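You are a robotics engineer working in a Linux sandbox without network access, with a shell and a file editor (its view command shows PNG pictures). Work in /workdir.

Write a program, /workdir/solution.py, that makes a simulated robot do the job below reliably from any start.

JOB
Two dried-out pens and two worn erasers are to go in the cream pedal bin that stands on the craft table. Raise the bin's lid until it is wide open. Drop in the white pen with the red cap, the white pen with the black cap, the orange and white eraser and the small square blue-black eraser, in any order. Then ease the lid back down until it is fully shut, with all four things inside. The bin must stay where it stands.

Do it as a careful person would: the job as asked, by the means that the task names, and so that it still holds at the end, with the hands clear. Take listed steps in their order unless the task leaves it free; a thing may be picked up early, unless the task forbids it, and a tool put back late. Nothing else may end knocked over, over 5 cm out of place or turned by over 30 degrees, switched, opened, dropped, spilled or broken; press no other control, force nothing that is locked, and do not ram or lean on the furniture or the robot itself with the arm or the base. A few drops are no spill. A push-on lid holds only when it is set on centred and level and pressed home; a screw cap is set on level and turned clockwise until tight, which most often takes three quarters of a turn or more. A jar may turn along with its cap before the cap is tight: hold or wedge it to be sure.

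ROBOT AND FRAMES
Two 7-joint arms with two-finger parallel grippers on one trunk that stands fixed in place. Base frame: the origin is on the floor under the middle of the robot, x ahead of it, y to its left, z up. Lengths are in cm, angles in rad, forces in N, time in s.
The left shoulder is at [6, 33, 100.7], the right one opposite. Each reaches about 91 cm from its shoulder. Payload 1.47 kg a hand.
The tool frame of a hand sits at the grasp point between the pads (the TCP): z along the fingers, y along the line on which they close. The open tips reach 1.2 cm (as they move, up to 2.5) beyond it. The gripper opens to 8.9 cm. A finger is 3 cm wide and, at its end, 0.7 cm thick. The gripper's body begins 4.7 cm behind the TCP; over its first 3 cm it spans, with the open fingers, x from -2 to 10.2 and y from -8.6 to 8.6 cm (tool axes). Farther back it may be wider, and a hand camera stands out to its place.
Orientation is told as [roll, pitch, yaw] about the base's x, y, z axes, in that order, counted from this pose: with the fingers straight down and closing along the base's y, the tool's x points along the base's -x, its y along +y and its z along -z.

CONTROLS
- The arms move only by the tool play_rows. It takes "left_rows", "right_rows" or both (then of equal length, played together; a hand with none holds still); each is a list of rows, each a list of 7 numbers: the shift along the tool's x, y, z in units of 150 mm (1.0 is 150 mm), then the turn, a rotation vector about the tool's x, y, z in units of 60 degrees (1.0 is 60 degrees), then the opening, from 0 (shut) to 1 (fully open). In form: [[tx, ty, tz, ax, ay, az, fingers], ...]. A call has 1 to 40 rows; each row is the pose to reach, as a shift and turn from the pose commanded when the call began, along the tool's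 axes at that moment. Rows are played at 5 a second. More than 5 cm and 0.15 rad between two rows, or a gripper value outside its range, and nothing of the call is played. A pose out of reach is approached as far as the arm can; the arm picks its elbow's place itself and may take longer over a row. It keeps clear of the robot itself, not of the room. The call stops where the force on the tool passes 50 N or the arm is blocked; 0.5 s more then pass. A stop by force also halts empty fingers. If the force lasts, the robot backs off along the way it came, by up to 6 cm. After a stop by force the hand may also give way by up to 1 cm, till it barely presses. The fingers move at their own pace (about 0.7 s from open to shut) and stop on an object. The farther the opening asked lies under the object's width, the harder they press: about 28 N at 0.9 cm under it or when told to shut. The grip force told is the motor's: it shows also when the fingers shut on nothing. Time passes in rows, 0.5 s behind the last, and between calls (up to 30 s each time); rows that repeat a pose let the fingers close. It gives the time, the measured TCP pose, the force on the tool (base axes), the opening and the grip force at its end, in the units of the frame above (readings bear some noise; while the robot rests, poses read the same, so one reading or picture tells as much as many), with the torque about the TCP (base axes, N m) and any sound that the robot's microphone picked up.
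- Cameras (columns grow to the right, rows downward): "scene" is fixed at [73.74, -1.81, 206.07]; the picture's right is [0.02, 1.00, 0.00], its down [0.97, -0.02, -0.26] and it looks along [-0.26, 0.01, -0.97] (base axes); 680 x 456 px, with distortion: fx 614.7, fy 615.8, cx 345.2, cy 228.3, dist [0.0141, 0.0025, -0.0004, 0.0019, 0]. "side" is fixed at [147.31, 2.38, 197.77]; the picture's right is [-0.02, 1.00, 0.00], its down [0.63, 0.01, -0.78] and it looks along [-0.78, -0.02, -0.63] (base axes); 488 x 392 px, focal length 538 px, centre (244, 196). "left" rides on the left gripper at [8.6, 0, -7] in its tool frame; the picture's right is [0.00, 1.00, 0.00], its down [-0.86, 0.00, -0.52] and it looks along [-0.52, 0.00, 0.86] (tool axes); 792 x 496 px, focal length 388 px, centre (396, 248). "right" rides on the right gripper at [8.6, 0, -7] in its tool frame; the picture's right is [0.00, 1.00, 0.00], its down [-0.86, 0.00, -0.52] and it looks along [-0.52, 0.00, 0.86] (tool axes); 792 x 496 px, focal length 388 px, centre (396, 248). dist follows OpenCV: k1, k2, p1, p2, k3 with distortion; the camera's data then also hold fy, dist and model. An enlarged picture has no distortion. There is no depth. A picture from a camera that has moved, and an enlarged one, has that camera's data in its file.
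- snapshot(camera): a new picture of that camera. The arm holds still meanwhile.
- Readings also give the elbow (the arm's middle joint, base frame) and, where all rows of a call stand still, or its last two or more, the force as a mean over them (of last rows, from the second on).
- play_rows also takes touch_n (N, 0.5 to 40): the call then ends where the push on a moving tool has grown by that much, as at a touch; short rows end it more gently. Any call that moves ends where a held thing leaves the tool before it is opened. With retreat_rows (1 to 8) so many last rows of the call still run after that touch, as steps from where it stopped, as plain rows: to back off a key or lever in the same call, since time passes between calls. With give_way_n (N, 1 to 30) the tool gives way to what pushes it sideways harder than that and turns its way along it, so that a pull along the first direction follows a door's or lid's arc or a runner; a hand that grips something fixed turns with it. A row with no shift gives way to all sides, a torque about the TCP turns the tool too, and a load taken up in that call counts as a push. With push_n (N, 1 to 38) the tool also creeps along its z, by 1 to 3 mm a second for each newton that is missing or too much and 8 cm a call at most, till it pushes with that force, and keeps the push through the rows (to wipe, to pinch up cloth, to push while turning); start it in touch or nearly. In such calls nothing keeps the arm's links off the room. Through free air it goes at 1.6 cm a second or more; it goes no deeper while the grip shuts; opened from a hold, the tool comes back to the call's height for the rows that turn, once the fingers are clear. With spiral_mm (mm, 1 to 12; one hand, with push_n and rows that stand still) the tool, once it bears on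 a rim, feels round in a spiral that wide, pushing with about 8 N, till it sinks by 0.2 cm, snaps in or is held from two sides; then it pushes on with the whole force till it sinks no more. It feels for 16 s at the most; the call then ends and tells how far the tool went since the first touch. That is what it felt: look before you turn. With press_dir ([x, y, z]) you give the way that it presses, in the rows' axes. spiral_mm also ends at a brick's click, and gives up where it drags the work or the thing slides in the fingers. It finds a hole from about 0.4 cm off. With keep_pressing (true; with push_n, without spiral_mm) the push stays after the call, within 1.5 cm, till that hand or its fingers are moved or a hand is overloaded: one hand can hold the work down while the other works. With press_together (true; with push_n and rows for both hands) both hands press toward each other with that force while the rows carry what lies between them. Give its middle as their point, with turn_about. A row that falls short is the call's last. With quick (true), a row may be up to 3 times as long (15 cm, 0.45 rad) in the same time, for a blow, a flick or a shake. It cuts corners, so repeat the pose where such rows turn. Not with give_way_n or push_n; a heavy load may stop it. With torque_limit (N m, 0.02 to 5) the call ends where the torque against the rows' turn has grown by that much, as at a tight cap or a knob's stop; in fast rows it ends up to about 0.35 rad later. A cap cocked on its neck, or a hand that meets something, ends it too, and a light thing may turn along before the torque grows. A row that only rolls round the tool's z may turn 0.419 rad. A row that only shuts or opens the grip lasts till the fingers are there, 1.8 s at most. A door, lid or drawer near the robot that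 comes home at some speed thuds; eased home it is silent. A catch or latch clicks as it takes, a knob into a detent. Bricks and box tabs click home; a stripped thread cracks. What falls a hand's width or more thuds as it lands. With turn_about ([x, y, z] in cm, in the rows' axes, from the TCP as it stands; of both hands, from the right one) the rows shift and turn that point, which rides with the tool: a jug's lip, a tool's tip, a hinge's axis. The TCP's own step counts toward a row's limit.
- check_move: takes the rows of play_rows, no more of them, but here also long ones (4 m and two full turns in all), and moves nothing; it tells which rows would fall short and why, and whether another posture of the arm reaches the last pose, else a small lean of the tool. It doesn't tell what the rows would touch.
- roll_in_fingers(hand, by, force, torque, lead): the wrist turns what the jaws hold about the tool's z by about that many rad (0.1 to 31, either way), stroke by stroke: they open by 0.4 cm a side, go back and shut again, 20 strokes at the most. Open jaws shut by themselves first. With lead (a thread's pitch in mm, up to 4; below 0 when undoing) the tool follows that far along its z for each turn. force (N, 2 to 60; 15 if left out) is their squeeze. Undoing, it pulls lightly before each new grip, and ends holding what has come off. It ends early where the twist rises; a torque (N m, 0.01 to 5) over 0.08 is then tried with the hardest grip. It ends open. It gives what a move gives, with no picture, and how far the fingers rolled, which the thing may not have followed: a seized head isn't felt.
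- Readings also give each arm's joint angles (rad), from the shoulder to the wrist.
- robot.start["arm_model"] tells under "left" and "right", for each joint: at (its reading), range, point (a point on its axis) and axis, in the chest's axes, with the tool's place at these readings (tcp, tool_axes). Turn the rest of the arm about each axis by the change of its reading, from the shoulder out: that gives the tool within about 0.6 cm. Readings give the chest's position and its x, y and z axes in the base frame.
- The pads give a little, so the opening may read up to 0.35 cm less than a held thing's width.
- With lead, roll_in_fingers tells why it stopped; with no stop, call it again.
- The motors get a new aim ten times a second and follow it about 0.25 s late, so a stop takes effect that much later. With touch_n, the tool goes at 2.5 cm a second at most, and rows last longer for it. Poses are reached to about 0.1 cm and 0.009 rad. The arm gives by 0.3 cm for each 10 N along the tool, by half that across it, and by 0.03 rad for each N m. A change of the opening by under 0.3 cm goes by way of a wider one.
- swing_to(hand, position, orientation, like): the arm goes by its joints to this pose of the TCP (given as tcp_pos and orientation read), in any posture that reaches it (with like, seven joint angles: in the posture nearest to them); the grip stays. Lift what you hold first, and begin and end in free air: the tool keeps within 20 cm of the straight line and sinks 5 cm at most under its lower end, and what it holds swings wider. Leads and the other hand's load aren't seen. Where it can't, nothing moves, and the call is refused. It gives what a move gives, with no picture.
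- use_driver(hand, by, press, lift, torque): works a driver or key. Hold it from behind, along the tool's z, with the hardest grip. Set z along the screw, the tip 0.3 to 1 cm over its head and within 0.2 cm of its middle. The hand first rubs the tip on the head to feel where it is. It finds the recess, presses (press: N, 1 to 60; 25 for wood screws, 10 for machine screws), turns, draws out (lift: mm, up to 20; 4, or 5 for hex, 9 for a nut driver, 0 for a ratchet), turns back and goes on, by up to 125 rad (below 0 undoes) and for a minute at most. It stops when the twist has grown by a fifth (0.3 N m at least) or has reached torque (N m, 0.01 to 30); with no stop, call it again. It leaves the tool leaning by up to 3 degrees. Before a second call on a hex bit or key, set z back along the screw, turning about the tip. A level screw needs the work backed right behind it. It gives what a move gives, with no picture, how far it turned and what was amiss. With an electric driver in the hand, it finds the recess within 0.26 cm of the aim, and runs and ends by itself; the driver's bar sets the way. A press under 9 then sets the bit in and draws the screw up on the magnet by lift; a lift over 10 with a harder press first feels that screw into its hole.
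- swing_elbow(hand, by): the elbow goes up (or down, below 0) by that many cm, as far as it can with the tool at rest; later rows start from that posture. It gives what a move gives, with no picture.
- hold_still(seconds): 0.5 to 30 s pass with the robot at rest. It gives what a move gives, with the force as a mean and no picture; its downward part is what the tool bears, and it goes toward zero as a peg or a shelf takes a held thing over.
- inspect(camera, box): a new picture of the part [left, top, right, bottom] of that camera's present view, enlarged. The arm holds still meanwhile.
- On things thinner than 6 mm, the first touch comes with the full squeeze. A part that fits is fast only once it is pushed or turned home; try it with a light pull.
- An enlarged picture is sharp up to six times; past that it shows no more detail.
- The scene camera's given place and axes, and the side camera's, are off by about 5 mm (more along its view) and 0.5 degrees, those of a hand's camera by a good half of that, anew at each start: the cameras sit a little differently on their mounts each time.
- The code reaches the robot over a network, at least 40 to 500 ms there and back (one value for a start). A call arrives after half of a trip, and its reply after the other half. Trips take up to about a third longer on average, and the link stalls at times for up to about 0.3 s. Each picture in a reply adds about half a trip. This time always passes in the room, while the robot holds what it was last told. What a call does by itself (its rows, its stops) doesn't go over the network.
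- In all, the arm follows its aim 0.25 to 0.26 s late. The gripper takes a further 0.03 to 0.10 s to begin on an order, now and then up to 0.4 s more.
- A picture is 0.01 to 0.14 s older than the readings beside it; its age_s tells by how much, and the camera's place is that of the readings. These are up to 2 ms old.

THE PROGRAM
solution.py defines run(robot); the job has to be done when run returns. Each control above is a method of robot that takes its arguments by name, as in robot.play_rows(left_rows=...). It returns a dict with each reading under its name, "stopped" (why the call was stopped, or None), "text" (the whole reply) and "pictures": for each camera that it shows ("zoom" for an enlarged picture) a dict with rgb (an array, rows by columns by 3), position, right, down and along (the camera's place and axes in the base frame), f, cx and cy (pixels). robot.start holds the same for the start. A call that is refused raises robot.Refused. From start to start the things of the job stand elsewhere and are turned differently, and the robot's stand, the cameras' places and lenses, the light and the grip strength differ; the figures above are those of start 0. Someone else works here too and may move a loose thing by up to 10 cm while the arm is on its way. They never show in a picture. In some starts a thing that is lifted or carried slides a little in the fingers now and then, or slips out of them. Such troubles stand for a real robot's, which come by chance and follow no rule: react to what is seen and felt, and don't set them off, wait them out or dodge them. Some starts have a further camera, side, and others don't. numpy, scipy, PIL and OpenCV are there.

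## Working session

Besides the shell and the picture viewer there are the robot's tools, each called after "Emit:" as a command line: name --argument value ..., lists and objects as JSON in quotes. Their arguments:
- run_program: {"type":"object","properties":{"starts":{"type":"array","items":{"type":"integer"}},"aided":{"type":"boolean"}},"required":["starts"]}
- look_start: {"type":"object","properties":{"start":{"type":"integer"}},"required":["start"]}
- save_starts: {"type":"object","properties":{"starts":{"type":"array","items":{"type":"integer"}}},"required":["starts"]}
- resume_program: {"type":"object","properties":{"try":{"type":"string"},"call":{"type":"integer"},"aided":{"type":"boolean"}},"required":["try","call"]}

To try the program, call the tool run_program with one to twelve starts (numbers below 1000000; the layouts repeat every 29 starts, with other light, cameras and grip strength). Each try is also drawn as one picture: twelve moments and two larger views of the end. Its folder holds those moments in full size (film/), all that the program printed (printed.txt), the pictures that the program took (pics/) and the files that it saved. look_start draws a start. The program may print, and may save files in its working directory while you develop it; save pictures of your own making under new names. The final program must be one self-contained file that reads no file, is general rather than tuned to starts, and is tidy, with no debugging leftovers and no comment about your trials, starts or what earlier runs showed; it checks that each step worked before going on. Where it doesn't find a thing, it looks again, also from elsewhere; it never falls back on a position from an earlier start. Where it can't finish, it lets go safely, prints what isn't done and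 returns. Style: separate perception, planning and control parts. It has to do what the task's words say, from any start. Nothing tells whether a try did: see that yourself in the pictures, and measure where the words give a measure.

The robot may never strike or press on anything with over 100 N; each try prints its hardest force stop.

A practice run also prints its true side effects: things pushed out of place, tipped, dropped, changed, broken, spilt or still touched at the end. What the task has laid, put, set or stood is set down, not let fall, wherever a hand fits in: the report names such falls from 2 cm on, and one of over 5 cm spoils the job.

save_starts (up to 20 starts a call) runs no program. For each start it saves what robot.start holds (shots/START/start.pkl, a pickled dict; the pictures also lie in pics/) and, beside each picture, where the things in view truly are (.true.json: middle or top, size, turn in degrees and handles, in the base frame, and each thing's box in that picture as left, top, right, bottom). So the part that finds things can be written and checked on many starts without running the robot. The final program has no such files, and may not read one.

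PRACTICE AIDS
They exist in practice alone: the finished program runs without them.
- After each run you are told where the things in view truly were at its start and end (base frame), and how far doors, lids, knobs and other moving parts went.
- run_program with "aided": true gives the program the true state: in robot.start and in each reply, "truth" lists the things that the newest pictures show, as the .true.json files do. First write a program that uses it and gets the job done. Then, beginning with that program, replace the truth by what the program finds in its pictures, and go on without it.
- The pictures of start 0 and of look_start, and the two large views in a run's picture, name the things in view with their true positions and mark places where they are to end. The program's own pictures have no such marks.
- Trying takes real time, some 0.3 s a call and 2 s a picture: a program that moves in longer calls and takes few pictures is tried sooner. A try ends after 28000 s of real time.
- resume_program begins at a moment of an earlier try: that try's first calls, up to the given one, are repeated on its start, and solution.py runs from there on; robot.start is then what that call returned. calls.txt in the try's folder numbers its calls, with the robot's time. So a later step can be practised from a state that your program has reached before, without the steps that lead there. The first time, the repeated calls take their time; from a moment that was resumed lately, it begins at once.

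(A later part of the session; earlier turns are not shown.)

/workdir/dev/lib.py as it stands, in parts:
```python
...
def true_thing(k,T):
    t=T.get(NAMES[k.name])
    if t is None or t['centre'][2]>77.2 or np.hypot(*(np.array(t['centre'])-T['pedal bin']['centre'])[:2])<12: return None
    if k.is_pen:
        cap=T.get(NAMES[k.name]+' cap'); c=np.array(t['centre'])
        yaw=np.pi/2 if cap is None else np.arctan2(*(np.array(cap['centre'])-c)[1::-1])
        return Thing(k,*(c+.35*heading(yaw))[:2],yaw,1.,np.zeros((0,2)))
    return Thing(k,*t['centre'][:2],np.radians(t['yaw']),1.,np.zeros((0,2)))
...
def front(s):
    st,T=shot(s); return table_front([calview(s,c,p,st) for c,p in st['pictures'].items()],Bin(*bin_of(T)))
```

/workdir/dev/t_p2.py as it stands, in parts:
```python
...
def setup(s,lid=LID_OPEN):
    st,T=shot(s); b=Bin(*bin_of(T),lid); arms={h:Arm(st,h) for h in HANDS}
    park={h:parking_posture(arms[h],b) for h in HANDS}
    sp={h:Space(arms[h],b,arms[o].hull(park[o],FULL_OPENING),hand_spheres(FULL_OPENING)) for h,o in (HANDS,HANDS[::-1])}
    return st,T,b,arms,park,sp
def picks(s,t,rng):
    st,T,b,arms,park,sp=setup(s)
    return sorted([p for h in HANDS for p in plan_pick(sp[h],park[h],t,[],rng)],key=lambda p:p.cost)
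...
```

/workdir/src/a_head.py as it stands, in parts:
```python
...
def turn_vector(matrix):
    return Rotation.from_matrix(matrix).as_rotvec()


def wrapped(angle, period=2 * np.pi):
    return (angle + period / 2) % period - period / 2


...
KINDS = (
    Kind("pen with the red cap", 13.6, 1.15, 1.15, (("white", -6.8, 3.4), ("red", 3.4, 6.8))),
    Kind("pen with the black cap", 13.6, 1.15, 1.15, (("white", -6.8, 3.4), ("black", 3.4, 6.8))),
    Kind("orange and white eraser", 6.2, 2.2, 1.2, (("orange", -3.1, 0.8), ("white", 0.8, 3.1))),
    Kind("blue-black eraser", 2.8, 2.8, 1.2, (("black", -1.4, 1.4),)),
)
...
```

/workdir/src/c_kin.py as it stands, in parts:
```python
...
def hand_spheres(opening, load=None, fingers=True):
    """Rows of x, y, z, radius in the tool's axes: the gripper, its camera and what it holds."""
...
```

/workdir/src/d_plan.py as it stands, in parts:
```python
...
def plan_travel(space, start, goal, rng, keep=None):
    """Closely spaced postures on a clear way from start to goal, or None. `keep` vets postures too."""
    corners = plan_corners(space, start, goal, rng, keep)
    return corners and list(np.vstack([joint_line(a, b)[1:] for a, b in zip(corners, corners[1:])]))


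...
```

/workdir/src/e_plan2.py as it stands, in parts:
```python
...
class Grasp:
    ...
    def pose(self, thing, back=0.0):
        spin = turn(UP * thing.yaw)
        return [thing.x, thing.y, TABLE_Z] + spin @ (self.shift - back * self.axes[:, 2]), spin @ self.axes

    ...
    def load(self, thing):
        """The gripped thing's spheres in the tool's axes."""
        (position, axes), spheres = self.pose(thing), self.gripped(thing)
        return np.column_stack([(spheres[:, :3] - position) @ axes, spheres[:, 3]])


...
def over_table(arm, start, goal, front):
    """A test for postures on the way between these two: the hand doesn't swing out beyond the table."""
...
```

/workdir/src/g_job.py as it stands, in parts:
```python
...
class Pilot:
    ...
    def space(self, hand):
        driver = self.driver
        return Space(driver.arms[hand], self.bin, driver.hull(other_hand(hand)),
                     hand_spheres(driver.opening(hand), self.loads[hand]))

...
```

Emit:
run_program --starts '[0,3,6,10,13,17]'

```text
start 0: the program ran to its end; ended at 679 s after 286 calls; force stops 0; side effects: none; picture: runs/037_start0/film.png
truly, at the start (base frame, cm): pedal bin lid middle [58.8, -0.7, 112.3], turned to -0.0 degrees (shut 0.0, open 94.0); eraser middle [51.3, 19.9, 76.6], turned -24.0 degrees; pedal bin middle [58.7, -0.7, 93.2], turned 103.0 degrees; navy eraser block middle [56.0, -28.4, 76.6], turned 63.0 degrees; black fine liner middle [47.1, -24.7, 76.6], turned 0.0 degrees; red fine liner middle [46.0, 26.4, 76.6], turned 0.0 degrees
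truly, at the end (base frame, cm): pedal bin lid middle [58.8, -0.7, 112.3], turned to -0.0 degrees (shut 0.0, open 94.0); eraser middle [64.1, -2.1, 79.0], turned 57.0 degrees; pedal bin middle [58.7, -0.7, 93.2], turned 103.0 degrees; navy eraser block middle [60.7, 6.2, 79.0], turned 85.0 degrees
truly, parts that move: pedal bin lid turns from 0 (shut) to 94 (open) degrees: -0 at the start, -0 to 94 on the way, -0 at the end; pedal turns from 0 (shut) to 6 (open) degrees: -0 at the start, -0 to -0 on the way, -0 at the end; stamping platform lid turns from 0 (shut) to 115 (open) degrees: -0.2 at the start, -0.2 to -0.2 on the way, -0.2 at the end; stamp cleaner pump slides from 0 (shut) to 6 (open) mm: -0 at the start, -0 to -0 on the way, -0 at the end; heat tool switch slides from 0 (shut) to 8 (open) mm: 0 at the start, 0 to 0 on the way, 0 at the end; embossing machine crank turns from 0 (shut) to 360 (open) degrees: 0 at the start, 0 to 0 on the way, 0 at the end; embossing folder turns from 0 (shut) to 115 (open) degrees: -0 at the start, -0 to -0 on the way, -0 at the end; embossing machine bed slides from 0 (shut) to 235 (open) mm: 0 at the start, 0 to 0 on the way, 0 at the end
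L(67,1) L(67,1) BIN 58.66 -0.60 yaw 12.6 (+90: 102.6) n=6 
ARC left c0.6 0>94 t=88 seen 93 AFAR 
red ca t=98 (46.3 26.7 90 s1.00) 0.4/s1.00 0.5/s1.00 down0.1 l c3.1 q0[0,0,0,0,0] w1.12 
SLIP  the red cap at [72. 28. 97.] AFAR 
red ca t=164 (73.3 29.4 74 s0.64) (72.1 30.3 74 s0.60) (72.4 30.5 75 s0.57) 
  NOTARR t=189 left stopped in row 4 (left hand): the force on the tool changed by as much as was asked; the commanded pose now lies on the row's line, as far along as the tool got [-0.  -0.4  1. ] [-1.2, 0.2, 0.6] w3.48 down1.3 l c20.1 q0[0,-3,7,0,0] w1.06 
  NOTARR t=199 left stopped in row 15 (left hand): the held thing left the tool; the commanded pose is now the measured one [0.7 1.7 0.5] [0.9, -0.8, -1.3] w0.02 <thud> NOTRAVEL left True NOTIN [61.  5. 76.] AFAR L(69,18) L(48,18) L(80,-1) L(38,-1) L(69,-19) L(48,-19) L(72,46) L(45,46) L(72,-46) L(45,-46) 
red ca t=336 None 
black  t=336 (47.2 -24.1 89 s0.99) 0.2/s1.00 0.3/s0.92 down0.2 r c4.5 q0[0,0,0,0,0] w1.12 <thud> AFAR 
black  t=380 (47.8 -26.5 89 s1.00) (46.0 -25.8 89 s1.00) (46.1 -25.8 89 s1.00) down0.1 r c5.5 q0[0,0,0,0,0] w1.12 <thud> 
orange t=425 (52.6 19.3 -21 s0.76) (51.5 19.8 -22 s1.00) (51.6 19.7 -22 s0.99) down0.1 l c2.5 q0[0,0,0,0,0] w2.21 
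SLIP white eraser at [68. 34. 97.] AFAR 
orange t=479 (69.1 34.2 10 s0.63) 0.9/s0.82 0.6/s0.72 
  NOTARR t=499 left stopped in row 4 (left hand): the force on the tool changed by as much as was asked; the commanded pose now lies on the row's line, as far along as the tool got [0.1 0.  0.9] [-0.4, 0.0, 0.7] w4.49 down1.1 l c21.1 q0[0,0,0,0,0] w2.18 <thud> 
blue-b t=517 (57.7 -29.1 63 s0.80) (55.9 -28.2 62 s0.80) (55.9 -28.2 60 s0.70) down0.1 r c3.3 q0[0,0,0,0,0] w2.80 
  NOTARR t=548 right stopped in row 12 (right hand): the held thing left the tool; the commanded pose is now the measured one [ 0.   0.1 -0. ] [-0.8, 0.5, -0.8] w0.00 <thud> AFAR 
blue-b t=556 (57.8 -29.1 59 s0.78) (56.0 -28.2 60 s0.91) (56.0 -28.2 61 s0.90) down0.2 r c5.1 q1[0,0,0,0,0] w2.83 <thud> 
ARC left c0.8 94>0 t=662 seen 0 Done: all four things are in the bin and its lid is shut.
cpu 54 t 678

start 3: the program ran to its end; ended at 799 s after 353 calls; force stops 0; side effects: none; picture: runs/037_start3/film.png
truly, at the start (base frame, cm): pedal bin lid middle [53.7, 4.9, 112.3], turned to -0.0 degrees (shut 0.0, open 94.0); eraser middle [44.4, 42.0, 76.6], turned 177.0 degrees; pedal bin middle [53.8, 4.9, 93.2], turned -85.0 degrees; navy eraser block middle [45.9, -31.1, 76.6], turned 143.0 degrees; black fine liner middle [37.1, -19.7, 76.6], turned 0.0 degrees; red fine liner middle [36.0, 31.4, 76.6], turned 0.0 degrees
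truly, at the end (base frame, cm): pedal bin lid middle [53.7, 4.9, 112.3], turned to -0.0 degrees (shut 0.0, open 94.0); pedal bin middle [53.8, 4.9, 93.2], turned -85.0 degrees; navy eraser block middle [55.0, 5.1, 79.0], turned -13.0 degrees
truly, parts that move: pedal bin lid turns from 0 (shut) to 94 (open) degrees: -0 at the start, -0 to 94 on the way, -0 at the end; pedal turns from 0 (shut) to 6 (open) degrees: -0 at the start, -0 to -0 on the way, -0 at the end; stamping platform lid turns from 0 (shut) to 115 (open) degrees: -0.2 at the start, -0.2 to -0.2 on the way, -0.2 at the end; heat tool switch slides from 0 (shut) to 8 (open) mm: 0 at the start, 0 to 0 on the way, 0 at the end; stamp cleaner pump slides from 0 (shut) to 6 (open) mm: -0 at the start, -0 to -0 on the way, -0 at the end
hand): the force on the tool changed by as much as was asked; the commanded pose now lies on the row's line, as far along as the tool got [-0.2 -0.1  0.5] [-0.3, 0.4, 0.3] w3.02 down0.8 l c17.6 q0[0,3,0,0,3] w1.07 NOTRAVEL left True <thud> 
black  t=230 (36.9 -18.3 88 s1.00) 0.9/s1.00 0.7/s0.79 down0.0 l c1.5 q0[0,0,0,0,0] w1.12 
SLIP he black cap at [58. 33. 97.] AFAR 
black  t=277 (57.8 34.5 59 s0.72) (58.5 33.6 58 s0.74) (58.9 34.5 58 s0.73) l c5.8 q0[1,0,-2,0,0] NOGRIP 
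black  t=295 (58.9 34.5 58 s0.73) (57.9 32.9 60 s0.88) (57.9 32.6 60 s0.74) 
  NOTARR t=317 left stopped in row 4 (left hand): the force on the tool changed by as much as was asked; the commanded pose now lies on the row's line, as far along as the tool got [ 0.1 -0.   1.3] [-0.1, 0.1, 0.8] w3.95 down1.5 l c10.6 q0[1,0,5,0,0] w1.14 <thud> 
orange t=337 (43.9 42.3 175 s1.00) 0.4/s1.00 0.3/s1.00 down0.1 l c2.6 q0[0,0,0,0,0] NOGRIP AFAR 
orange t=373 (41.6 35.4 175 s0.99) (41.9 34.4 176 s1.00) (42.1 34.3 176 s1.00) down0.1 l c2.1 q0[0,0,0,0,0] w2.19 
SLIP white eraser at [60. 30. 97.] AFAR 
orange t=412 (59.3 31.1 -145 s0.88) (58.8 30.1 -147 s0.94) l c16.7 q1[0,-1,0,0,0] NOGRIP 
orange t=427 (58.8 30.1 -147 s0.94) (58.3 28.9 -144 s0.87) (57.9 28.5 -144 s0.84) 
  NOTARR t=449 left stopped in row 4 (left hand): the force on the tool changed by as much as was asked; the commanded pose now lies on the row's line, as far along as the tool got [0.4 0.1 1.2] [-0.2, 1.8, 0.9] w4.49 down1.6 l c16.5 q0[0,-3,0,0,0] w2.22 <thud> 
blue-b t=466 (45.7 -30.0 52 s0.85) (45.8 -31.0 53 s0.70) 1.0/s0.76 down0.1 r c1.9 q1[0,0,0,0,0] w2.83 <thud> AFAR 
blue-b t=505 (49.5 -29.8 59 s0.81) 1.0/s0.90 0.9/s0.85 down0.1 r c1.9 q0[0,0,0,0,0] w2.79 
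  NOTARR t=536 right stopped in row 13 (right hand): the held thing left the tool; the commanded pose is now the measured one [ 2.5 -9.9  0.8] [-0.3, 1.4, -1.5] w0.03 <thud> NOTRAVEL right True NOTIN [53. -5. 76.] AFAR L(81,40) L(60,45) 
blue-b t=561 (57.7 44.1 169 s0.51 EDGE) None l c17.1 q1[0,-2,0,0,-9] NOGRIP AFAR L(58,44) L(81,40) L(60,45) NOPLAN plan_look L(98,61)X L(45,46) L(72,46) L(64,23) L(43,23) 
  NOTARR t=659 right None [ 0.  -0.6  0.2] [-0.3, -0.6, 0.4] w0.03 L(75,5) L(33,5) 
blue-b t=684 (46.1 -10.8 53 s0.60) 0.1/s0.80 0.2/s0.70 l c2.9 q0[0,-3,0,0,0] NOGRIP 
blue-b t=700 (46.3 -10.9 50 s0.70) 0.1/s0.71 0.0/s0.76 down0.1 l c10.9 q0[0,-3,-3,0,0] w2.82 <thud> 
ARC left c1.4 94>0 t=788 seen 0 Done: all four things are in the bin and its lid is shut.
cpu 108 t 798

start 6: the program ran to its end; ended at 738 s after 311 calls; force stops 0; side effects: none; picture: runs/037_start6/film.png
truly, at the start (base frame, cm): pedal bin lid middle [50.8, -4.8, 112.3], turned to -0.0 degrees (shut 0.0, open 94.0); eraser middle [32.0, -0.7, 76.6], turned 151.0 degrees; pedal bin middle [50.8, -4.7, 93.2], turned 9.0 degrees; navy eraser block middle [42.8, -28.7, 76.6], turned -174.0 degrees; black fine liner middle [37.1, -29.7, 76.6], turned 0.0 degrees; red fine liner middle [36.0, 21.4, 76.6], turned 0.0 degrees
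truly, at the end (base frame, cm): pedal bin lid middle [50.8, -4.8, 112.3], turned to -0.0 degrees (shut 0.0, open 94.0); eraser middle [20.1, -10.7, 5.2], turned 132.0 degrees; pedal bin middle [50.8, -4.7, 93.2], turned 9.0 degrees
truly, parts that move: pedal bin lid turns from 0 (shut) to 94 (open) degrees: -0 at the start, -0 to 94 on the way, -0 at the end; pedal turns from 0 (shut) to 6 (open) degrees: -0 at the start, -0 to -0 on the way, -0 at the end; stamp cleaner pump slides from 0 (shut) to 6 (open) mm: -0 at the start, -0 to -0 on the way, -0 at the end; stamping platform lid turns from 0 (shut) to 115 (open) degrees: -0.2 at the start, -0.2 to -0.2 on the way, -0.2 at the end; heat tool switch slides from 0 (shut) to 8 (open) mm: 0 at the start, 0 to 0 on the way, 0 at the end; embossing folder turns from 0 (shut) to 115 (open) degrees: -0 at the start, -0 to -0 on the way, -0 at the end; embossing machine bed slides from 0 (shut) to 235 (open) mm: 0 at the start, 0 to 0 on the way, 0 at the end; embossing machine crank turns from 0 (shut) to 360 (open) degrees: 0 at the start, 0 to 0 on the way, 0 at the end
L(52,-13) L(52,-13) BIN 50.73 -4.72 yaw 279.0 (+90: 9.0) n=6 
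ARC right c1.1 0>94 t=57 seen 95 AFAR 
red ca t=72 (36.3 21.6 90 s1.00) 0.4/s0.97 0.4/s0.78 down0.1 l c3.7 q0[0,0,0,0,0] w1.13 
SLIP  the red cap at [59. 29. 97.] AFAR 
red ca t=124 (63.7 33.5 141 s0.79) (62.5 33.7 138 s0.91) (62.5 33.7 139 s0.81) 
  NOTARR t=148 left stopped in row 4 (left hand): the force on the tool changed by as much as was asked; the commanded pose now lies on the row's line, as far along as the tool got [-0.2  0.2  1. ] [0.0, 1.2, 0.4] w3.47 down1.2 l c21.0 q0[0,2,0,0,0] w1.11 <thud> 
black  t=170 (37.5 -29.9 89 s1.00) 0.8/s0.80 0.7/s0.89 down0.2 r c4.0 q0[0,3,4,0,0] w1.12 <thud> AFAR 
black  t=221 (36.7 -37.9 90 s1.00) 0.6/s1.00 0.6/s1.00 down0.0 r c1.8 q0[0,-1,0,0,0] w1.12 <thud> 
orange t=257 (32.4 -1.2 149 s0.96) 0.3/s0.94 0.2/s0.95 down0.1 r c1.7 q0[0,-2,0,0,0] w2.18 <thud> AFAR L(29,1) L(30,-5) L(40,13) L(40,-23) L(61,13) L(61,-23) L(72,-5) L(45,46) L(45,-46) L(72,46) L(72,-46) 
orange t=412 None 
blue-b t=412 (42.7 -28.8 8 s0.80) 0.2/s0.87 0.2/s0.89 down0.0 r c1.7 q0[0,-2,0,0,0] w2.80 <thud> AFAR 
blue-b t=458 (47.8 -29.0 11 s0.68) 0.8/s0.90 0.8/s0.87 down0.1 r c1.8 q1[0,0,0,0,0] w2.79 <thud> AFAR L(29,1) L(30,-5) L(40,13) L(40,-23) L(61,13) L(61,-23) L(72,-5) L(45,46) L(45,-46) L(72,46) L(72,-46) 
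orange t=662 None 
ARC left c0.8 94>0 t=725 seen 0 Not done: the orange and white eraser is not in the bin.
cpu 53 t 738

start 10: the program ran to its end; ended at 635 s after 226 calls; force stops 0; side effects: none; picture: runs/037_start10/film.png
truly, at the start (base frame, cm): pedal bin lid middle [49.8, -10.3, 112.3], turned to -0.0 degrees (shut 0.0, open 94.0); eraser middle [43.4, 10.4, 76.6], turned -7.0 degrees; pedal bin middle [49.8, -10.4, 93.2], turned -165.0 degrees; navy eraser block middle [28.5, -36.4, 76.6], turned -156.0 degrees; black fine liner middle [32.1, -24.7, 76.6], turned 0.0 degrees; red fine liner middle [31.0, 26.4, 76.6], turned 0.0 degrees
truly, at the end (base frame, cm): pedal bin lid middle [49.8, -10.3, 112.3], turned to -0.0 degrees (shut 0.0, open 94.0); pedal bin middle [49.8, -10.4, 93.2], turned -165.0 degrees; navy eraser block middle [53.2, -12.1, 79.0], turned 142.0 degrees
truly, parts that move: pedal bin lid turns from 0 (shut) to 94 (open) degrees: -0 at the start, -0 to 94 on the way, -0 at the end; pedal turns from 0 (shut) to 6 (open) degrees: -0 at the start, -0 to -0 on the way, -0 at the end; stamp cleaner pump slides from 0 (shut) to 6 (open) mm: -0 at the start, -0 to -0 on the way, -0 at the end; heat tool switch slides from 0 (shut) to 8 (open) mm: 0 at the start, 0 to 0 on the way, 0 at the end; tag punch lever turns from 24 (shut) to 0 (open) degrees: 24 at the start, 24 to 24 on the way, 24 at the end; seal press lever turns from 24 (shut) to 0 (open) degrees: 24 at the start, 24 to 24 on the way, 24 at the end; clings drawer slides from 0 (shut) to 95 (open) mm: 0 at the start, 0 to 0 on the way, 0 at the end; stamping platform lid turns from 0 (shut) to 115 (open) degrees: -0.2 at the start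, -0.2 to -0.2 on the way, -0.2 at the end
L(48,-2) L(48,-2) BIN 49.95 -10.41 yaw 105.5 (+90: -164.5) n=6 
ARC right c0.7 0>94 t=82 seen 95 AFAR 
red ca t=104 (30.9 26.7 90 s1.00) 0.3/s1.00 0.3/s1.00 down0.2 r c2.1 q0[0,0,0,0,0] w1.12 <thud> 
SLIP  the red cap at [ 54. -54.  97.] AFAR 
red ca t=163 (59.3 -49.5 -71 s0.63) (59.2 -50.8 -71 s0.90) (59.2 -51.0 -71 s0.79) down0.1 r c9.5 q0[0,-2,4,0,0] w1.12 <thud> 
black  t=210 (32.3 -23.2 89 s0.95) 0.9/s0.99 0.9/s0.89 down0.1 l c2.5 q0[0,0,0,0,0] w1.11 
SLIP he black cap at [55. 25. 97.] AFAR 
black  t=266 (56.0 26.6 167 s0.75) (55.4 24.8 168 s0.79) (55.0 25.0 168 s0.71) l c13.6 q0[0,1,0,0,-8] NOGRIP 
black  t=288 (55.0 25.0 168 s0.71) (56.2 25.0 166 s0.77) l c13.2 q0[2,0,0,0,-3] NOGRIP 
black  t=306 (56.2 25.0 166 s0.77) (54.9 24.9 168 s0.84) (54.4 25.0 168 s0.83) 
  NOTARR t=331 left stopped in row 4 (left hand): the force on the tool changed by as much as was asked; the commanded pose now lies on the row's line, as far along as the tool got [ 0.2 -0.   1.3] [0.7, -0.6, 1.7] w3.96 down1.6 l c13.9 q0[3,-1,0,1,0] w1.11 <thud> 
orange t=350 (43.2 10.3 -7 s0.98) 0.4/s1.00 0.4/s1.00 down0.2 l c5.3 q1[3,0,0,0,0] w6.55 
SLIP white eraser at [52. 35. 97.] AFAR 
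orange t=410 (46.4 39.1 28 s1.00) (46.4 37.7 26 s1.00) (46.3 37.6 26 s1.00) down0.1 l c3.0 q0[0,2,0,0,0] w2.19 <thud> 
blue-b t=455 (28.8 -35.3 24 s0.87) (28.6 -36.6 23 s0.87) (28.6 -36.5 22 s0.87) down0.1 l c1.5 q1[0,2,1,0,0] w2.86 
SLIP black eraser at [56. 37. 97.] AFAR 
blue-b t=509 (55.5 38.4 57 s0.51) (55.2 36.5 59 s0.76) (55.4 36.9 57 s0.63) 
  NOTARR t=536 left stopped in row 4 (left hand): the force on the tool changed by as much as was asked; the commanded pose now lies on the row's line, as far along as the tool got [0.2 0.2 0.8] [0.5, 0.2, 1.1] w4.99 down1.2 l c19.0 q0[0,3,0,0,0] w2.84 <thud> 
ARC right c0.5 94>0 t=620 seen 0 Done: all four things are in the bin and its lid is shut.
cpu 68 t 634

start 13: the program ran to its end; ended at 780 s after 283 calls; force stops 0; side effects: none; picture: runs/037_start13/film.png
truly, at the start (base frame, cm): pedal bin lid middle [49.8, -0.9, 112.3], turned to -0.0 degrees (shut 0.0, open 94.0); eraser middle [43.7, 31.2, 76.6], turned -63.0 degrees; pedal bin middle [49.8, -1.0, 93.2], turned -173.0 degrees; navy eraser block middle [35.5, -36.4, 76.6], turned 89.0 degrees; black fine liner middle [32.1, -24.7, 76.6], turned 0.0 degrees; red fine liner middle [31.0, 26.4, 76.6], turned 0.0 degrees
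truly, at the end (base frame, cm): pedal bin lid middle [49.8, -0.9, 112.3], turned to -0.0 degrees (shut 0.0, open 94.0); eraser middle [49.0, -5.3, 79.6], turned 40.0 degrees; pedal bin middle [49.8, -1.0, 93.2], turned -173.0 degrees; navy eraser block middle [50.3, 1.5, 79.0], turned 24.0 degrees
truly, parts that move: pedal bin lid turns from 0 (shut) to 94 (open) degrees: -0 at the start, -0 to 94 on the way, -0 at the end; pedal turns from 0 (shut) to 6 (open) degrees: -0 at the start, -0 to -0 on the way, -0 at the end; stamping platform lid turns from 0 (shut) to 115 (open) degrees: -0.2 at the start, -0.2 to -0.2 on the way, -0.2 at the end; heat tool switch slides from 0 (shut) to 8 (open) mm: 0 at the start, 0 to 0 on the way, 0 at the end; stamp cleaner pump slides from 0 (shut) to 6 (open) mm: -0 at the start, -0 to -0 on the way, -0 at the end; seal press lever turns from 24 (shut) to 0 (open) degrees: 24 at the start, 24 to 24 on the way, 24 at the end; tag punch lever turns from 24 (shut) to 0 (open) degrees: 24 at the start, 24 to 24 on the way, 24 at the end; pegs drawer slides from 0 (shut) to 95 (open) mm: 0 at the start, 0 to 0 on the way, 0 at the end
L(49,7) L(49,7) BIN 49.82 -1.10 yaw 96.6 (+90: -173.4) n=6 
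ARC right c0.7 0>94 t=90 seen 95 AFAR 
red ca t=110 (30.9 26.5 90 s1.00) 0.4/s1.00 0.4/s1.00 down0.1 r c2.4 q0[0,0,0,0,0] w1.13 <thud> AFAR 
red ca t=152 (31.0 25.4 90 s0.99) 0.2/s0.88 0.2/s0.80 down0.1 l c2.5 q0[0,-3,0,0,0] w1.11 <thud> 
black  t=198 (32.5 -24.3 89 s0.99) 0.3/s0.95 0.3/s0.83 down0.1 l c1.3 q0[0,0,0,0,0] w1.10 
SLIP he black cap at [54. 25. 97.] AFAR 
black  t=261 (54.5 24.6 97 s0.76) (54.6 23.5 96 s0.89) (54.6 23.3 96 s0.89) 
  NOTARR t=292 left stopped in row 4 (left hand): the force on the tool changed by as much as was asked; the commanded pose now lies on the row's line, as far along as the tool got [-0.   0.   1.4] [-0.4, 0.4, 2.3] w3.47 down1.4 l c20.1 q0[0,0,0,0,0] w1.12 <thud> 
orange t=315 (43.6 31.6 -61 s1.00) 0.7/s1.00 0.9/s1.00 down0.1 l c2.8 q0[0,-2,0,0,0] w2.19 <thud> AFAR 
orange t=363 (41.7 35.0 -52 s1.00) 0.6/s1.00 0.5/s1.00 down0.1 l c2.1 q0[0,0,0,0,0] w2.19 <thud> 
blue-b t=410 (35.9 -36.3 -1 s0.83) 0.4/s0.71 0.4/s0.93 down0.1 r c2.8 q0[0,0,0,0,0] w2.78 
SLIP black eraser at [ 55. -50.  97.] AFAR 
blue-b t=477 (58.5 -50.9 47 s0.78) 0.9/s0.85 0.8/s0.73 
  NOTARR t=502 right stopped in row 3 (right hand): the force on the tool changed by as much as was asked; the commanded pose now lies on the row's line, as far along as the tool got [0.5 0.6 2.6] [0.4, -0.3, 0.4] w4.99 down3.1 r c17.6 q0[0,-3,0,0,0] NOGRIP AFAR 
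blue-b t=516 (58.6 -51.0 48 s0.89) 1.0/s0.84 0.9/s0.75 r c12.0 q0[-9,0,-3,0,0] NOGRIP 
blue-b t=542 (57.9 -51.6 47 s0.75) 0.4/s0.83 r c10.0 q0[0,0,4,0,0] NOGRIP 
blue-b t=559 (57.7 -51.2 47 s0.83) 0.1/s0.70 0.1/s0.75 
  NOTARR t=579 right stopped in row 3 (right hand): the force on the tool changed by as much as was asked; the commanded pose now lies on the row's line, as far along as the tool got [0.5 0.4 2. ] [0.1, -0.4, -0.2] w5.04 down2.4 r c16.7 q0[0,3,0,0,0] NOGRIP AFAR 
blue-b t=600 (58.6 -51.0 47 s0.91) 0.7/s0.65 0.7/s0.74 r c9.1 q0[-8,0,0,0,0] NOGRIP 
blue-b t=632 (57.9 -51.2 46 s0.74) 0.2/s0.81 0.1/s0.69 down0.1 r c15.1 q0[-9,0,3,0,0] w3.81 <thud> 
ARC right c0.6 94>0 t=763 seen 0 Done: all four things are in the bin and its lid is shut.
cpu 80 t 780

start 17: the program ran to its end; ended at 613 s after 247 calls; force stops 0; side effects: none; picture: runs/037_start17/film.png
truly, at the start (base frame, cm): pedal bin lid middle [59.9, -30.0, 112.3], turned to -0.0 degrees (shut 0.0, open 94.0); eraser middle [63.5, -13.4, 76.6], turned 17.0 degrees; pedal bin middle [60.0, -30.0, 93.2], turned -90.0 degrees; navy eraser block middle [47.1, -51.5, 76.6], turned 123.0 degrees; black fine liner middle [42.1, -49.7, 76.6], turned 0.0 degrees; red fine liner middle [41.0, 1.4, 76.6], turned 0.0 degrees; pedal middle [45.0, -30.0, 79.9], turned to -0.0 degrees (shut 0.0, open 6.0)
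truly, at the end (base frame, cm): pedal bin lid middle [59.9, -30.0, 112.3], turned to -0.0 degrees (shut 0.0, open 94.0); pedal bin middle [60.0, -30.0, 93.2], turned -90.0 degrees; navy eraser block middle [56.1, -22.0, 79.0], turned -124.0 degrees
truly, parts that move: pedal bin lid turns from 0 (shut) to 94 (open) degrees: -0 at the start, -0 to 94 on the way, -0 at the end; pedal turns from 0 (shut) to 6 (open) degrees: -0 at the start, -0 to -0 on the way, -0 at the end; heat tool switch slides from 0 (shut) to 8 (open) mm: 0 at the start, 0 to 0 on the way, 0 at the end; stamping platform lid turns from 0 (shut) to 115 (open) degrees: -0.2 at the start, -0.2 to -0.2 on the way, -0.2 at the end
L(52,-30) L(52,-30) BIN 60.08 -29.89 yaw 180.4 (+90: -89.6) n=6 
ARC right c4.7 0>94 t=51 seen 90 AFAR 
red ca t=65 (41.2 2.0 90 s0.98) 0.5/s1.00 0.4/s1.00 down0.1 r c1.6 q0[0,0,0,0,0] w1.12 
SLIP  the red cap at [66. -4. 97.] AFAR 
red ca t=112 (66.1 -5.1 104 s0.73) (67.5 -5.6 102 s0.72) r c9.1 q0[1,-2,7,0,0] NOGRIP 
red ca t=127 (67.5 -5.6 102 s0.72) (66.9 -2.9 104 s0.84) r c7.7 q0[0,1,-4,1,0] NOGRIP 
red ca t=142 (66.9 -2.9 104 s0.84) 0.4/s0.91 0.4/s0.92 
  NOTARR t=161 right stopped in row 4 (right hand): the force on the tool changed by as much as was asked; the commanded pose now lies on the row's line, as far along as the tool got [0.1 0.  1.3] [0.7, 0.0, 1.2] w4.46 down1.6 r c22.4 q0[-4,0,0,1,0] w1.20 <thud> 
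black  t=178 (41.3 -50.3 88 s1.00) 
  NOTARR t=188 right None [-0.3 -0.2 -0.3] [0.5, -0.7, -1.1] w3.52 (42.1 -49.4 89 s1.00) (42.1 -49.4 89 s1.00) down0.1 r c4.1 q0[0,0,-6,0,0] w1.40 <thud> AFAR 
black  t=221 (37.9 -47.7 89 s0.99) (38.9 -46.5 90 s0.91) (38.8 -46.5 90 s0.76) down0.1 r c2.0 q0[0,0,0,0,0] w1.11 <thud> 
orange t=263 (63.9 -13.6 21 s0.99) 0.4/s1.00 0.5/s0.99 down0.1 r c10.0 q1[0,-3,-2,0,0] w6.21 
SLIP white eraser at [62. -0. 97.] AFAR 
orange t=321 (59.0 -1.6 -77 s0.81) (60.1 -0.6 -77 s0.82) r c2.7 q0[0,1,1,0,0] NOGRIP 
orange t=341 (60.1 -0.6 -77 s0.82) 0.1/s0.86 0.2/s0.89 down0.1 r c6.4 q1[-1,2,7,0,0] NOGRIP AFAR 
orange t=376 (53.4 5.0 -76 s0.98) (54.3 5.8 -76 s1.00) (54.3 5.7 -76 s1.00) down0.1 r c2.0 q0[0,1,0,0,0] w2.21 <thud> 
blue-b t=415 (46.4 -52.4 36 s0.85) (47.2 -51.4 33 s0.94) (47.3 -51.3 34 s0.92) down0.1 r c1.2 q0[0,0,0,0,0] w2.80 
SLIP black eraser at [64. -4. 97.] AFAR L(68,-5) 
blue-b t=476 (63.3 -4.4 68 s0.83) (65.0 -4.4 68 s0.82) (65.4 -4.5 67 s0.93) 
  NOTARR t=506 right stopped in row 4 (right hand): the force on the tool changed by as much as was asked; the commanded pose now lies on the row's line, as far along as the tool got [-0.1  0.2  1.2] [-1.0, -0.2, 1.5] w4.48 down1.6 r c16.1 q1[0,-5,0,0,-5] w2.84 <thud> BINMOVED AFAR L(67,-31) L(67,-30) BIN 60.00 -30.06 yaw 180.9 (+90: -89.1) n=46 
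ARC right c4.1 94>0 t=602 seen 0 Done: all four things are in the bin and its lid is shut.
cpu 71 t 613
```

```bash
cd /workdir && cp -r src dev/old/src_v4 && cat dev/t_p4.py dev/t_p4s.py dev/t_p2.py; sed -n 1,151p src/c_kin.py
```

```text
"""Random placements near the bin: how often is there a pick plan, and at what cost."""
import sys,os
if len(sys.argv)>2: os.environ['SRC']=sys.argv[2]
from t_p2 import *
part=int(sys.argv[1]); out=[]
for n in range(part,240,2):
    rng=np.random.default_rng(n); s=n%29; k=KINDS[[0,2,3][n%3]]
    st,T,b,arms,park,sp=setup(s); f=front(s)
    while True:
        xy=b.foot[:2]+rng.uniform(-27,27,2); t=Thing(k,*xy,rng.uniform(0,6.28),1.,np.zeros((0,2)))
        S=t.spheres(); gap=(bin_distance(b,S[:,:3])-k.width/2).min()
        if 0.3<gap<7 and S[:,0].min()>f+1.5 and np.linalg.norm(xy-b.foot[:2])>13 and xy[0]<max(b.x+6,68): break
    t0=time.time(); P=picks(s,t,rng)
    out.append((n,s,k.name[:6],gap,xy[0]-b.x,xy[0],P[0].cost if P else np.inf,time.time()-t0))
pickle.dump(out,open('/tmp/p4_%d.pkl'%part,'wb'))
import pickle,numpy as np
R=sum((pickle.load(open('/tmp/p4_%d.pkl'%p,'rb')) for p in (0,1)),[])
for name in ('pen wi','orange','blue-b'):
    for lo,hi in ((0,2),(2,4),(4,7)):
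        c=np.array([r[6] for r in R if r[2]==name and lo<r[3]<=hi]); print(name,lo,hi,'n',len(c),'noplan',np.isinf(c).sum(),'median %.1f'%np.median(c))
print('time',np.mean([r[7] for r in R]),max(r[7] for r in R))
print([(r[0],r[2][0],round(r[3],1),round(r[4]),round(r[5])) for r in R if np.isinf(r[6])])
from lib import *
import time
def setup(s,lid=LID_OPEN):
    st,T=shot(s); b=Bin(*bin_of(T),lid); arms={h:Arm(st,h) for h in HANDS}
    park={h:parking_posture(arms[h],b) for h in HANDS}
    sp={h:Space(arms[h],b,arms[o].hull(park[o],FULL_OPENING),hand_spheres(FULL_OPENING)) for h,o in (HANDS,HANDS[::-1])}
    return st,T,b,arms,park,sp
def picks(s,t,rng):
    st,T,b,arms,park,sp=setup(s)
    return sorted([p for h in HANDS for p in plan_pick(sp[h],park[h],t,[],rng)],key=lambda p:p.cost)
if __name__=='__main__':
  rng=np.random.default_rng(0)
  for s in range(29):
    st,T,b,arms,park,sp=setup(s); out=[]
    for k in KINDS:
        t=true_thing(k,T)
        if t is None: out.append('   none      '); continue
        t0=time.time(); P=picks(s,t,rng)
        gap=(bin_distance(b,t.spheres()[:,:3])-t.spheres()[:,3]).min()
        out.append('g%4.1f c%4.1f%s%d %s'%(gap,P[0].cost,P[0].hand[0],P[0].grasp.quarter%2,''.join('%3d'%x for x in P[0].grasp.shape*9.99)) if P else 'g%4.1f NOPLAN '%gap)
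    print(s,'bin %.0f %.0f %.0f'%(b.x,b.y,np.degrees(b.yaw)),' | '.join(out),'%.1fs'%(time.time()-t0),flush=True)


# ======================================================================================
# Planning: arm kinematics, clearances, free paths, and plans for the lid and the things
# ======================================================================================

NO_SPHERES = np.zeros((0, 4))


class Arm:
    """Kinematics of one arm and a hull of spheres round it, for many postures at once."""

    def __init__(self, start, hand):
        model = start["arm_model"][hand]
        chest, chest_axes = np.array(start["chest position"]), np.array(start["chest axes"]).T
        self.hand = hand
        self.rest = np.array(model["at"])
        self.low, self.high = np.array(model["range"]).T
        self.points = np.array(model["point"]) @ chest_axes.T + chest
        self.axes = unit(model["axis"]) @ chest_axes.T
        self.tcp = chest_axes @ np.array(model["tcp"]) + chest
        self.tool = Rotation.from_matrix(chest_axes @ np.array(model["tool_axes"]).T).as_matrix()
        self.cross = np.array([np.cross(np.eye(3), axis) for axis in self.axes])
        self.link, self.centres, self.radii = self._link_spheres()

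    def _link_spheres(self):
        """For each sphere: the joint that carries it, its centre at rest and its radius."""
        shoulder, _, upper, elbow, wrist, _, flange = self.points
        mirror = 1 if self.hand == "right" else -1
        shoulder_side, elbow_side, wrist_side = mirror * self.axes[1], -mirror * self.axes[3], mirror * self.axes[5]
        fore = self.axes[4] * np.sign(self.axes[4] @ (wrist - elbow))
        along, z = unit(upper - shoulder), self.tool[:, 2]
        spheres = [(0, shoulder - h * UP, 6.6) for h in (7, 14, 21)]
        spheres += [(0, shoulder, 7.0),
                    (1, shoulder + 7 * shoulder_side, 6.2),
                    (1, shoulder + 7 * shoulder_side + 7 * along, 6.2),
                    (1, shoulder + 5 * shoulder_side + 13 * along, 6.2),
                    (1, shoulder + 15 * along, 5.8),
                    (2, shoulder + 22 * along, 5.8),
                    (2, elbow, 6.3),
                    (3, elbow + 6.5 * elbow_side, 5.8),
                    (3, wrist - 29.5 * fore + 6.5 * elbow_side + (elbow - wrist + 34.25 * fore) / 2, 5.8),
                    (3, wrist - 25 * fore + 5 * elbow_side, 5.8),
                    (3, wrist - 23 * fore, 5.2),
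                    (3, wrist - 17 * fore, 5.0),
                    (4, wrist - 12 * fore - 1.5 * wrist_side, 5.4),
                    (4, wrist - 6 * fore - 5.5 * wrist_side, 5.0),
                    (4, wrist - 5.5 * wrist_side, 5.0),
                    (5, wrist, 5.4),
                    (5, flange - 11.5 * z, 5.0),
                    (5, flange - 7 * z, 4.7),
                    (5, flange - 3 * z, 4.6)]
        link, centres, radii = zip(*spheres)
        return np.array(link), np.array(centres), np.array(radii)

    def _chain(self, q):
        """Rotation and shift of every link from its place at rest: (7, N, 3, 3), (7, N, 3)."""
        change = np.atleast_2d(q) - self.rest
        rotation, shift = np.eye(3), np.zeros(3)
        rotations, shifts = [], []
        for point, cross, angle in zip(self.points, self.cross, change.T[:, :, None, None]):
            on_axis = rotation @ point + shift
            rotation = rotation @ (np.eye(3) + np.sin(angle) * cross + (1 - np.cos(angle)) * (cross @ cross))
            shift = on_axis - rotation @ point
            rotations.append(rotation)
            shifts.append(shift)
        return np.array(rotations), np.array(shifts)

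    def pose(self, q):
        """TCP positions (N, 3) and tool axes (N, 3, 3)."""
        rotations, shifts = self._chain(q)
        return rotations[6] @ self.tcp + shifts[6], rotations[6] @ self.tool

    def jacobian(self, q):
        """The pose, and its Jacobian (N, 6, 7) in m and rad."""
        rotations, shifts = self._chain(q)
        tcp = rotations[6] @ self.tcp + shifts[6]
        points = (rotations @ self.points[:, None, :, None])[..., 0] + shifts
        axes = (rotations @ self.axes[:, None, :, None])[..., 0]
        columns = np.concatenate([np.cross(axes, tcp - points) / 100, axes], -1)
        return tcp, rotations[6] @ self.tool, columns.transpose(1, 2, 0)

    def solve(self, q, position, axes, steps=40, margin=None):
        """Least joint motion from the postures q to the poses; with `margin`, within the ranges."""
        q = np.array(np.atleast_2d(q), float)
        for step in range(steps + 1):
            tcp, tool, jacobian = self.jacobian(q)
            error = np.hstack([(position - tcp) / 100, turn_vector(axes @ tool.transpose(0, 2, 1))])
            reached = np.abs(error).max(1) < 5e-4
            if step == steps or reached.all():
                return q, reached
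            across = jacobian.transpose(0, 2, 1)
            change = (across @ np.linalg.solve(jacobian @ across + 1e-4 * np.eye(6), error[..., None]))[..., 0]
            q += change / np.maximum(1, np.abs(change).max(1, keepdims=True) / 0.4)
            if margin is not None:
                q = np.clip(q, self.low + margin, self.high - margin)

    def range_left(self, q):
        return np.minimum(q - self.low, self.high - q).min(-1)

    def agility(self, q):
        """Zero where the arm is stretched or otherwise cannot move the tool every way."""
        jacobian = self.jacobian(q)[2]
        return np.sqrt(np.abs(np.linalg.eigvalsh(jacobian @ jacobian.transpose(0, 2, 1))[:, 0]))

    def elbow(self, q):
        """The elbow's height, and how far that is under the top of its circle round the arm's line."""
        rotations, shifts = self._chain(q)
        elbow, wrist = (rotations[i] @ self.points[i] + shifts[i] - self.points[0] for i in (3, 4))
        line = unit(wrist)
        spoke = elbow - line * (elbow * line).sum(1, keepdims=True)
        top = np.linalg.norm(spoke, axis=1) * np.linalg.norm(line[:, :2], axis=1)
        return elbow[:, 2] + self.points[0, 2], top - spoke[:, 2]

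    def spheres(self, q, hand):
        """Centres (N, S, 3) and radii (S) of the links' spheres, followed by those of `hand`."""
        rotations, shifts = self._chain(q)
        link = np.r_[self.link, np.full(len(hand), 6)]
        rest = np.vstack([self.centres, self.tcp + hand[:, :3] @ self.tool.T])
        centres = np.empty((rotations.shape[1], len(link), 3))
        for joint in range(7):
            on = link == joint
            centres[:, on] = rest[on] @ rotations[joint].transpose(0, 2, 1) + shifts[joint][:, None]
        return centres, np.r_[self.radii, hand[:, 3]]

    def hull(self, q, opening):
        """Rows of x, y, z, radius round the arm and its hand in one posture."""
        centres, radii = self.spheres(q, hand_spheres(opening))
        return np.column_stack([centres[0], radii])

    def apart(self, q, other):
        """How far the links lie apart at the most, in these postures and the others."""
        one, two = (self.spheres(postures, NO_SPHERES)[0] for postures in (q, other))
        return np.linalg.norm(one - two, axis=-1).max(1)

    def turned_out(self, angles):
        """The rest posture, turned outward at the shoulder by each of these angles."""
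        return self.rest + np.outer(angles, np.sign(self.axes[0, 2] * self.points[0, 1]) * np.eye(7)[0])


def hand_spheres(opening, load=None, fingers=True):
    """Rows of x, y, z, radius in the tool's axes: the gripper, its camera and what it holds."""
    half, tip = opening / 2, tip_reach(opening)
    rows = [(0, 0, -14.0, 4.2), (8.9, 0, -7.8, 2.4), (5.5, 0, -10.8, 1.7), (-4.2, 0, -9.2, 1.9), (-4.2, 0, -11.2, 1.9)]
    for side in (-1, 1):
        rows += [(0, side * 1.8, -10.5, 3.6), (0, side * 2.0, -7.0, 2.8), (0, side * 3.8, -17.0, 2.0),
                 (0, side * (half * 0.7 + 3.4), tip - 8.0, 2.3), (0, side * (half + 1.3), tip - 5.3, 1.8)]
    if fingers:
        for side, x, (back, radius) in product((-1, 1), (-1, 1), ((0.45, 0.55), (1.8, 0.8), (3.3, 1.0))):
            rows.append((x * (FINGER_HALF_WIDTH - 0.7 * radius), side * (half + 0.7 * radius), tip - back, radius))
    return np.array(rows, float) if load is None else np.vstack([rows, load])
```

```bash
cd /workdir/dev && cat > t_r1.py <<'EOF'
"""carry routes under different keeps"""
from t_p2 import *
part=int(sys.argv[1]); out=[]
def keepf(arm,start,goal,front,mode):
    ends=arm.pose([start,goal])[0]; base=over_table(arm,start,goal,front)
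    def test(q):
        t=arm.pose(q)[0]
        return base(q)&(t[:,0]<ends[:,0].max()+4)&(t[:,2]<ends[:,2].max()+3)
    return test if mode else base
for s in range(part,29,2):
    st,T,b,arms,park,sp=setup(s); rng=np.random.default_rng(s); f=front(s)
    for k in KINDS:
        t=true_thing(k,T)
        if t is None: continue
        P=picks(s,t,rng)
        if not P: continue
        p=P[0]; space=replace(sp[p.hand],hand=hand_spheres(1.5,p.grasp.load(t))); row=[s,k.name]
        for mode in (0,1):
            t0=time.time()
            for j,d in enumerate(p.drops):
                path=plan_travel(space,p.posture,d.posture,rng,keepf(space.arm,p.posture,d.posture,f,mode))
                if path: break
            if not path: row.append(None); continue
            X=space.arm.pose(np.array(path))[0]; r=np.linalg.norm((X-b.foot)[:,:2],axis=1); A=space.arm.pose(np.array(path))[1]
            rows=np.maximum(np.linalg.norm(np.diff(X,axis=0),axis=1)/4,np.linalg.norm(turn_vector(A[1:]@A[:-1].transpose(0,2,1)),axis=1)/.125)+.05
            row.append(dict(j=j,t=time.time()-t0,zmax=X[:,2].max(),zend=X[-1,2],xmin=X[:,0].min()-f,xmax=X[:,0].max(),rows=rows.sum(),rows_out=rows[r[1:]>10].sum(),rows_high=rows[(r[1:]>10)&(X[1:,2]>122)].sum(),x0=X[0,0]-f))
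        out.append(row)
pickle.dump(out,open('/tmp/r1_%d.pkl'%part,'wb'))
EOF
export OMP_NUM_THREADS=1; (python t_r1.py 0 & python t_r1.py 1; wait); python - <<'EOF'
import pickle,numpy as np
R=sum((pickle.load(open('/tmp/r1_%d.pkl'%p,'rb')) for p in (0,1)),[])
for m in (0,1):
    D=[r[2+m] for r in R if r[2+m]]; print('mode',m,len(D),'of',len(R))
    for k in D[0]: print('  ',k,np.percentile([d[k] for d in D],[0,10,50,90,97,100]).round(1))
EOF
```

```text
mode 0 116 of 116
   j [0. 0. 0. 0. 0. 1.]
   t [0.1 0.1 0.2 0.4 0.6 1.9]
   zmax [117.3 118.  121.3 147.7 153.4 171.3]
   zend [114.9 115.2 116.5 120.8 121.3 122.1]
   xmin [-1.6  6.   8.9 18.8 22.  26.2]
   xmax [43.2 50.5 58.8 66.1 69.  69.9]
   rows [10.  12.  15.8 31.7 36.7 43.5]
   rows_out [ 7.2  8.7 12.1 21.8 25.7 34.9]
   rows_high [ 0.   0.   0.  12.5 15.2 29.4]
   x0 [-1.6  7.   9.  19.9 26.7 29.4]
mode 1 86 of 116
   j [0. 0. 0. 1. 2. 2.]
   t [0.1 0.1 0.3 1.5 2.3 3.3]
   zmax [116.8 117.5 118.9 121.3 122.5 123.7]
   zend [115.1 115.5 116.7 120.8 121.3 122.1]
   xmin [ 3.3  7.2  8.8 19.1 20.4 25.9]
   xmax [44.3 49.5 58.4 64.8 67.7 71. ]
   rows [10.3 11.8 14.8 24.5 30.6 39.9]
   rows_out [ 7.8  9.1 11.1 17.4 24.4 29.6]
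   rows_high [0.  0.  0.  0.  2.3 9.7]
   x0 [ 3.3  7.4  8.9 20.4 26.6 29.1]
```

```bash
cd /workdir/dev && cat > t_r2.py <<'EOF'
"""carry routes: low routes among all plans"""
from t_p2 import *
part=int(sys.argv[1]); out=[]
def keepf(arm,start,goal,front,mode):
    ends=arm.pose([start,goal])[0]; base=over_table(arm,start,goal,front)
    def test(q):
        t=arm.pose(q)[0]
        return base(q)&(t[:,2]<ends[:,2].max()+mode)
    return test
for s in range(part,29,2):
    st,T,b,arms,park,sp=setup(s); rng=np.random.default_rng(s); f=front(s)
    for k in KINDS:
        t=true_thing(k,T)
        if t is None: continue
        P=picks(s,t,rng); txt=[]
        for p in P:
            space=replace(sp[p.hand],hand=hand_spheres(1.5,p.grasp.load(t))); r=''
            for j,d in enumerate(p.drops):
                path=plan_travel(space,p.posture,d.posture,rng,keepf(space.arm,p.posture,d.posture,f,5))
                r+='+' if path else '-'
                if path: break
            txt.append('%s%.1f %s'%(p.hand[0],p.cost,r))
            if path: break
        if txt[0][-1]=='-': print(s,'bin %.0f %.0f yaw %.0f'%(b.x-f,b.y,np.degrees(wrapped(b.yaw))),k.name[-12:],'%.0f %.0f'%(t.x-f,t.y),txt,flush=True)
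EOF
export OMP_NUM_THREADS=1; (python t_r2.py 0 > /tmp/a0 & python t_r2.py 1 > /tmp/a1; wait); sort -n /tmp/a0 /tmp/a1
```

```text
1 bin 25 -11 yaw -3  the red cap 7 12 ['r3.5 ----', 'l4.0 +']
6 bin 22 -5 yaw -81  the red cap 7 22 ['r3.1 ----', 'r4.3 ----', 'l4.3 ----', 'l4.4 ----']
9 bin 28 -12 yaw -91 white eraser 14 33 ['r2.4 ----', 'r2.8 ----', 'l3.8 +']
11 bin 27 -14 yaw -81  the red cap 7 22 ['r1.9 ----', 'r2.0 ----', 'l5.6 ----', 'l5.6 ----']
11 bin 27 -14 yaw -81 white eraser 17 8 ['r3.7 ----', 'r3.8 ----', 'l5.4 ---', 'l6.0 --+']
13 bin 26 -1 yaw 97 he black cap 8 -24 ['l1.9 ----', 'l2.3 --+']
15 bin 24 2 yaw -7 white eraser 6 22 ['r3.0 ----', 'r3.8 ----', 'l3.8 +']
18 bin 19 -1 yaw -98  the red cap 7 27 ['l2.7 ----', 'l3.1 ----', 'r5.0 ----', 'r5.4 ----']
18 bin 19 -1 yaw -98 white eraser 19 40 ['l2.8 ----', 'l2.8 ----', 'r11.2 ----', 'r13.7 ----']
19 bin 10 7 yaw 88 black eraser 17 -30 ['r3.2 ----', 'r4.3 ----']
19 bin 10 7 yaw 88 he black cap 8 -14 ['r3.6 ----', 'r4.6 ----']
20 bin 23 10 yaw 15 black eraser 7 -24 ['l3.7 ----', 'l4.3 ----', 'r5.5 +']
20 bin 23 10 yaw 15 he black cap 8 -14 ['l4.8 ----', 'l5.1 ----', 'r6.5 +']
21 bin 24 6 yaw 97 black eraser 15 -23 ['l2.6 ----', 'l2.7 ----', 'r2.8 ----', 'r3.2 --+']
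21 bin 24 6 yaw 97 he black cap 8 -19 ['l2.0 ----', 'l2.4 ----', 'r2.5 ----', 'r3.1 -+']
22 bin 15 5 yaw 88 black eraser 21 -34 ['r2.9 ----', 'r3.9 ----', 'l11.0 ----']
22 bin 15 5 yaw 88 he black cap 8 -19 ['r3.5 ----', 'r3.7 ----', 'l11.1 ----', 'l15.7 ----']
23 bin 24 -1 yaw -92  the red cap 7 27 ['r2.4 ----', 'r2.8 ----', 'l3.3 +']
23 bin 24 -1 yaw -92 white eraser 18 16 ['l4.4 ----', 'l4.5 ----', 'r12.5 ----', 'r14.3 +']
24 bin 17 6 yaw 109 black eraser 17 -35 ['r2.3 ----', 'r2.5 ----', 'l3.5 ----', 'l4.9 ----']
24 bin 17 6 yaw 109 he black cap 8 -19 ['r2.5 ----', 'r2.7 ----', 'l6.1 ----', 'l6.4 ----']
25 bin 18 -12 yaw -87  the red cap 7 17 ['r3.2 ----', 'r4.0 ----', 'l4.2 ----', 'l4.7 ----']
25 bin 18 -12 yaw -87 white eraser 21 30 ['l3.7 ----', 'l4.1 ----', 'r14.3 ----', 'r14.8 ----']
27 bin 25 3 yaw -93  the red cap 7 32 ['r2.3 ----', 'l2.8 --+']
27 bin 25 3 yaw -93 white eraser 17 28 ['l2.2 ----', 'l2.7 ----', 'r6.6 +']
```

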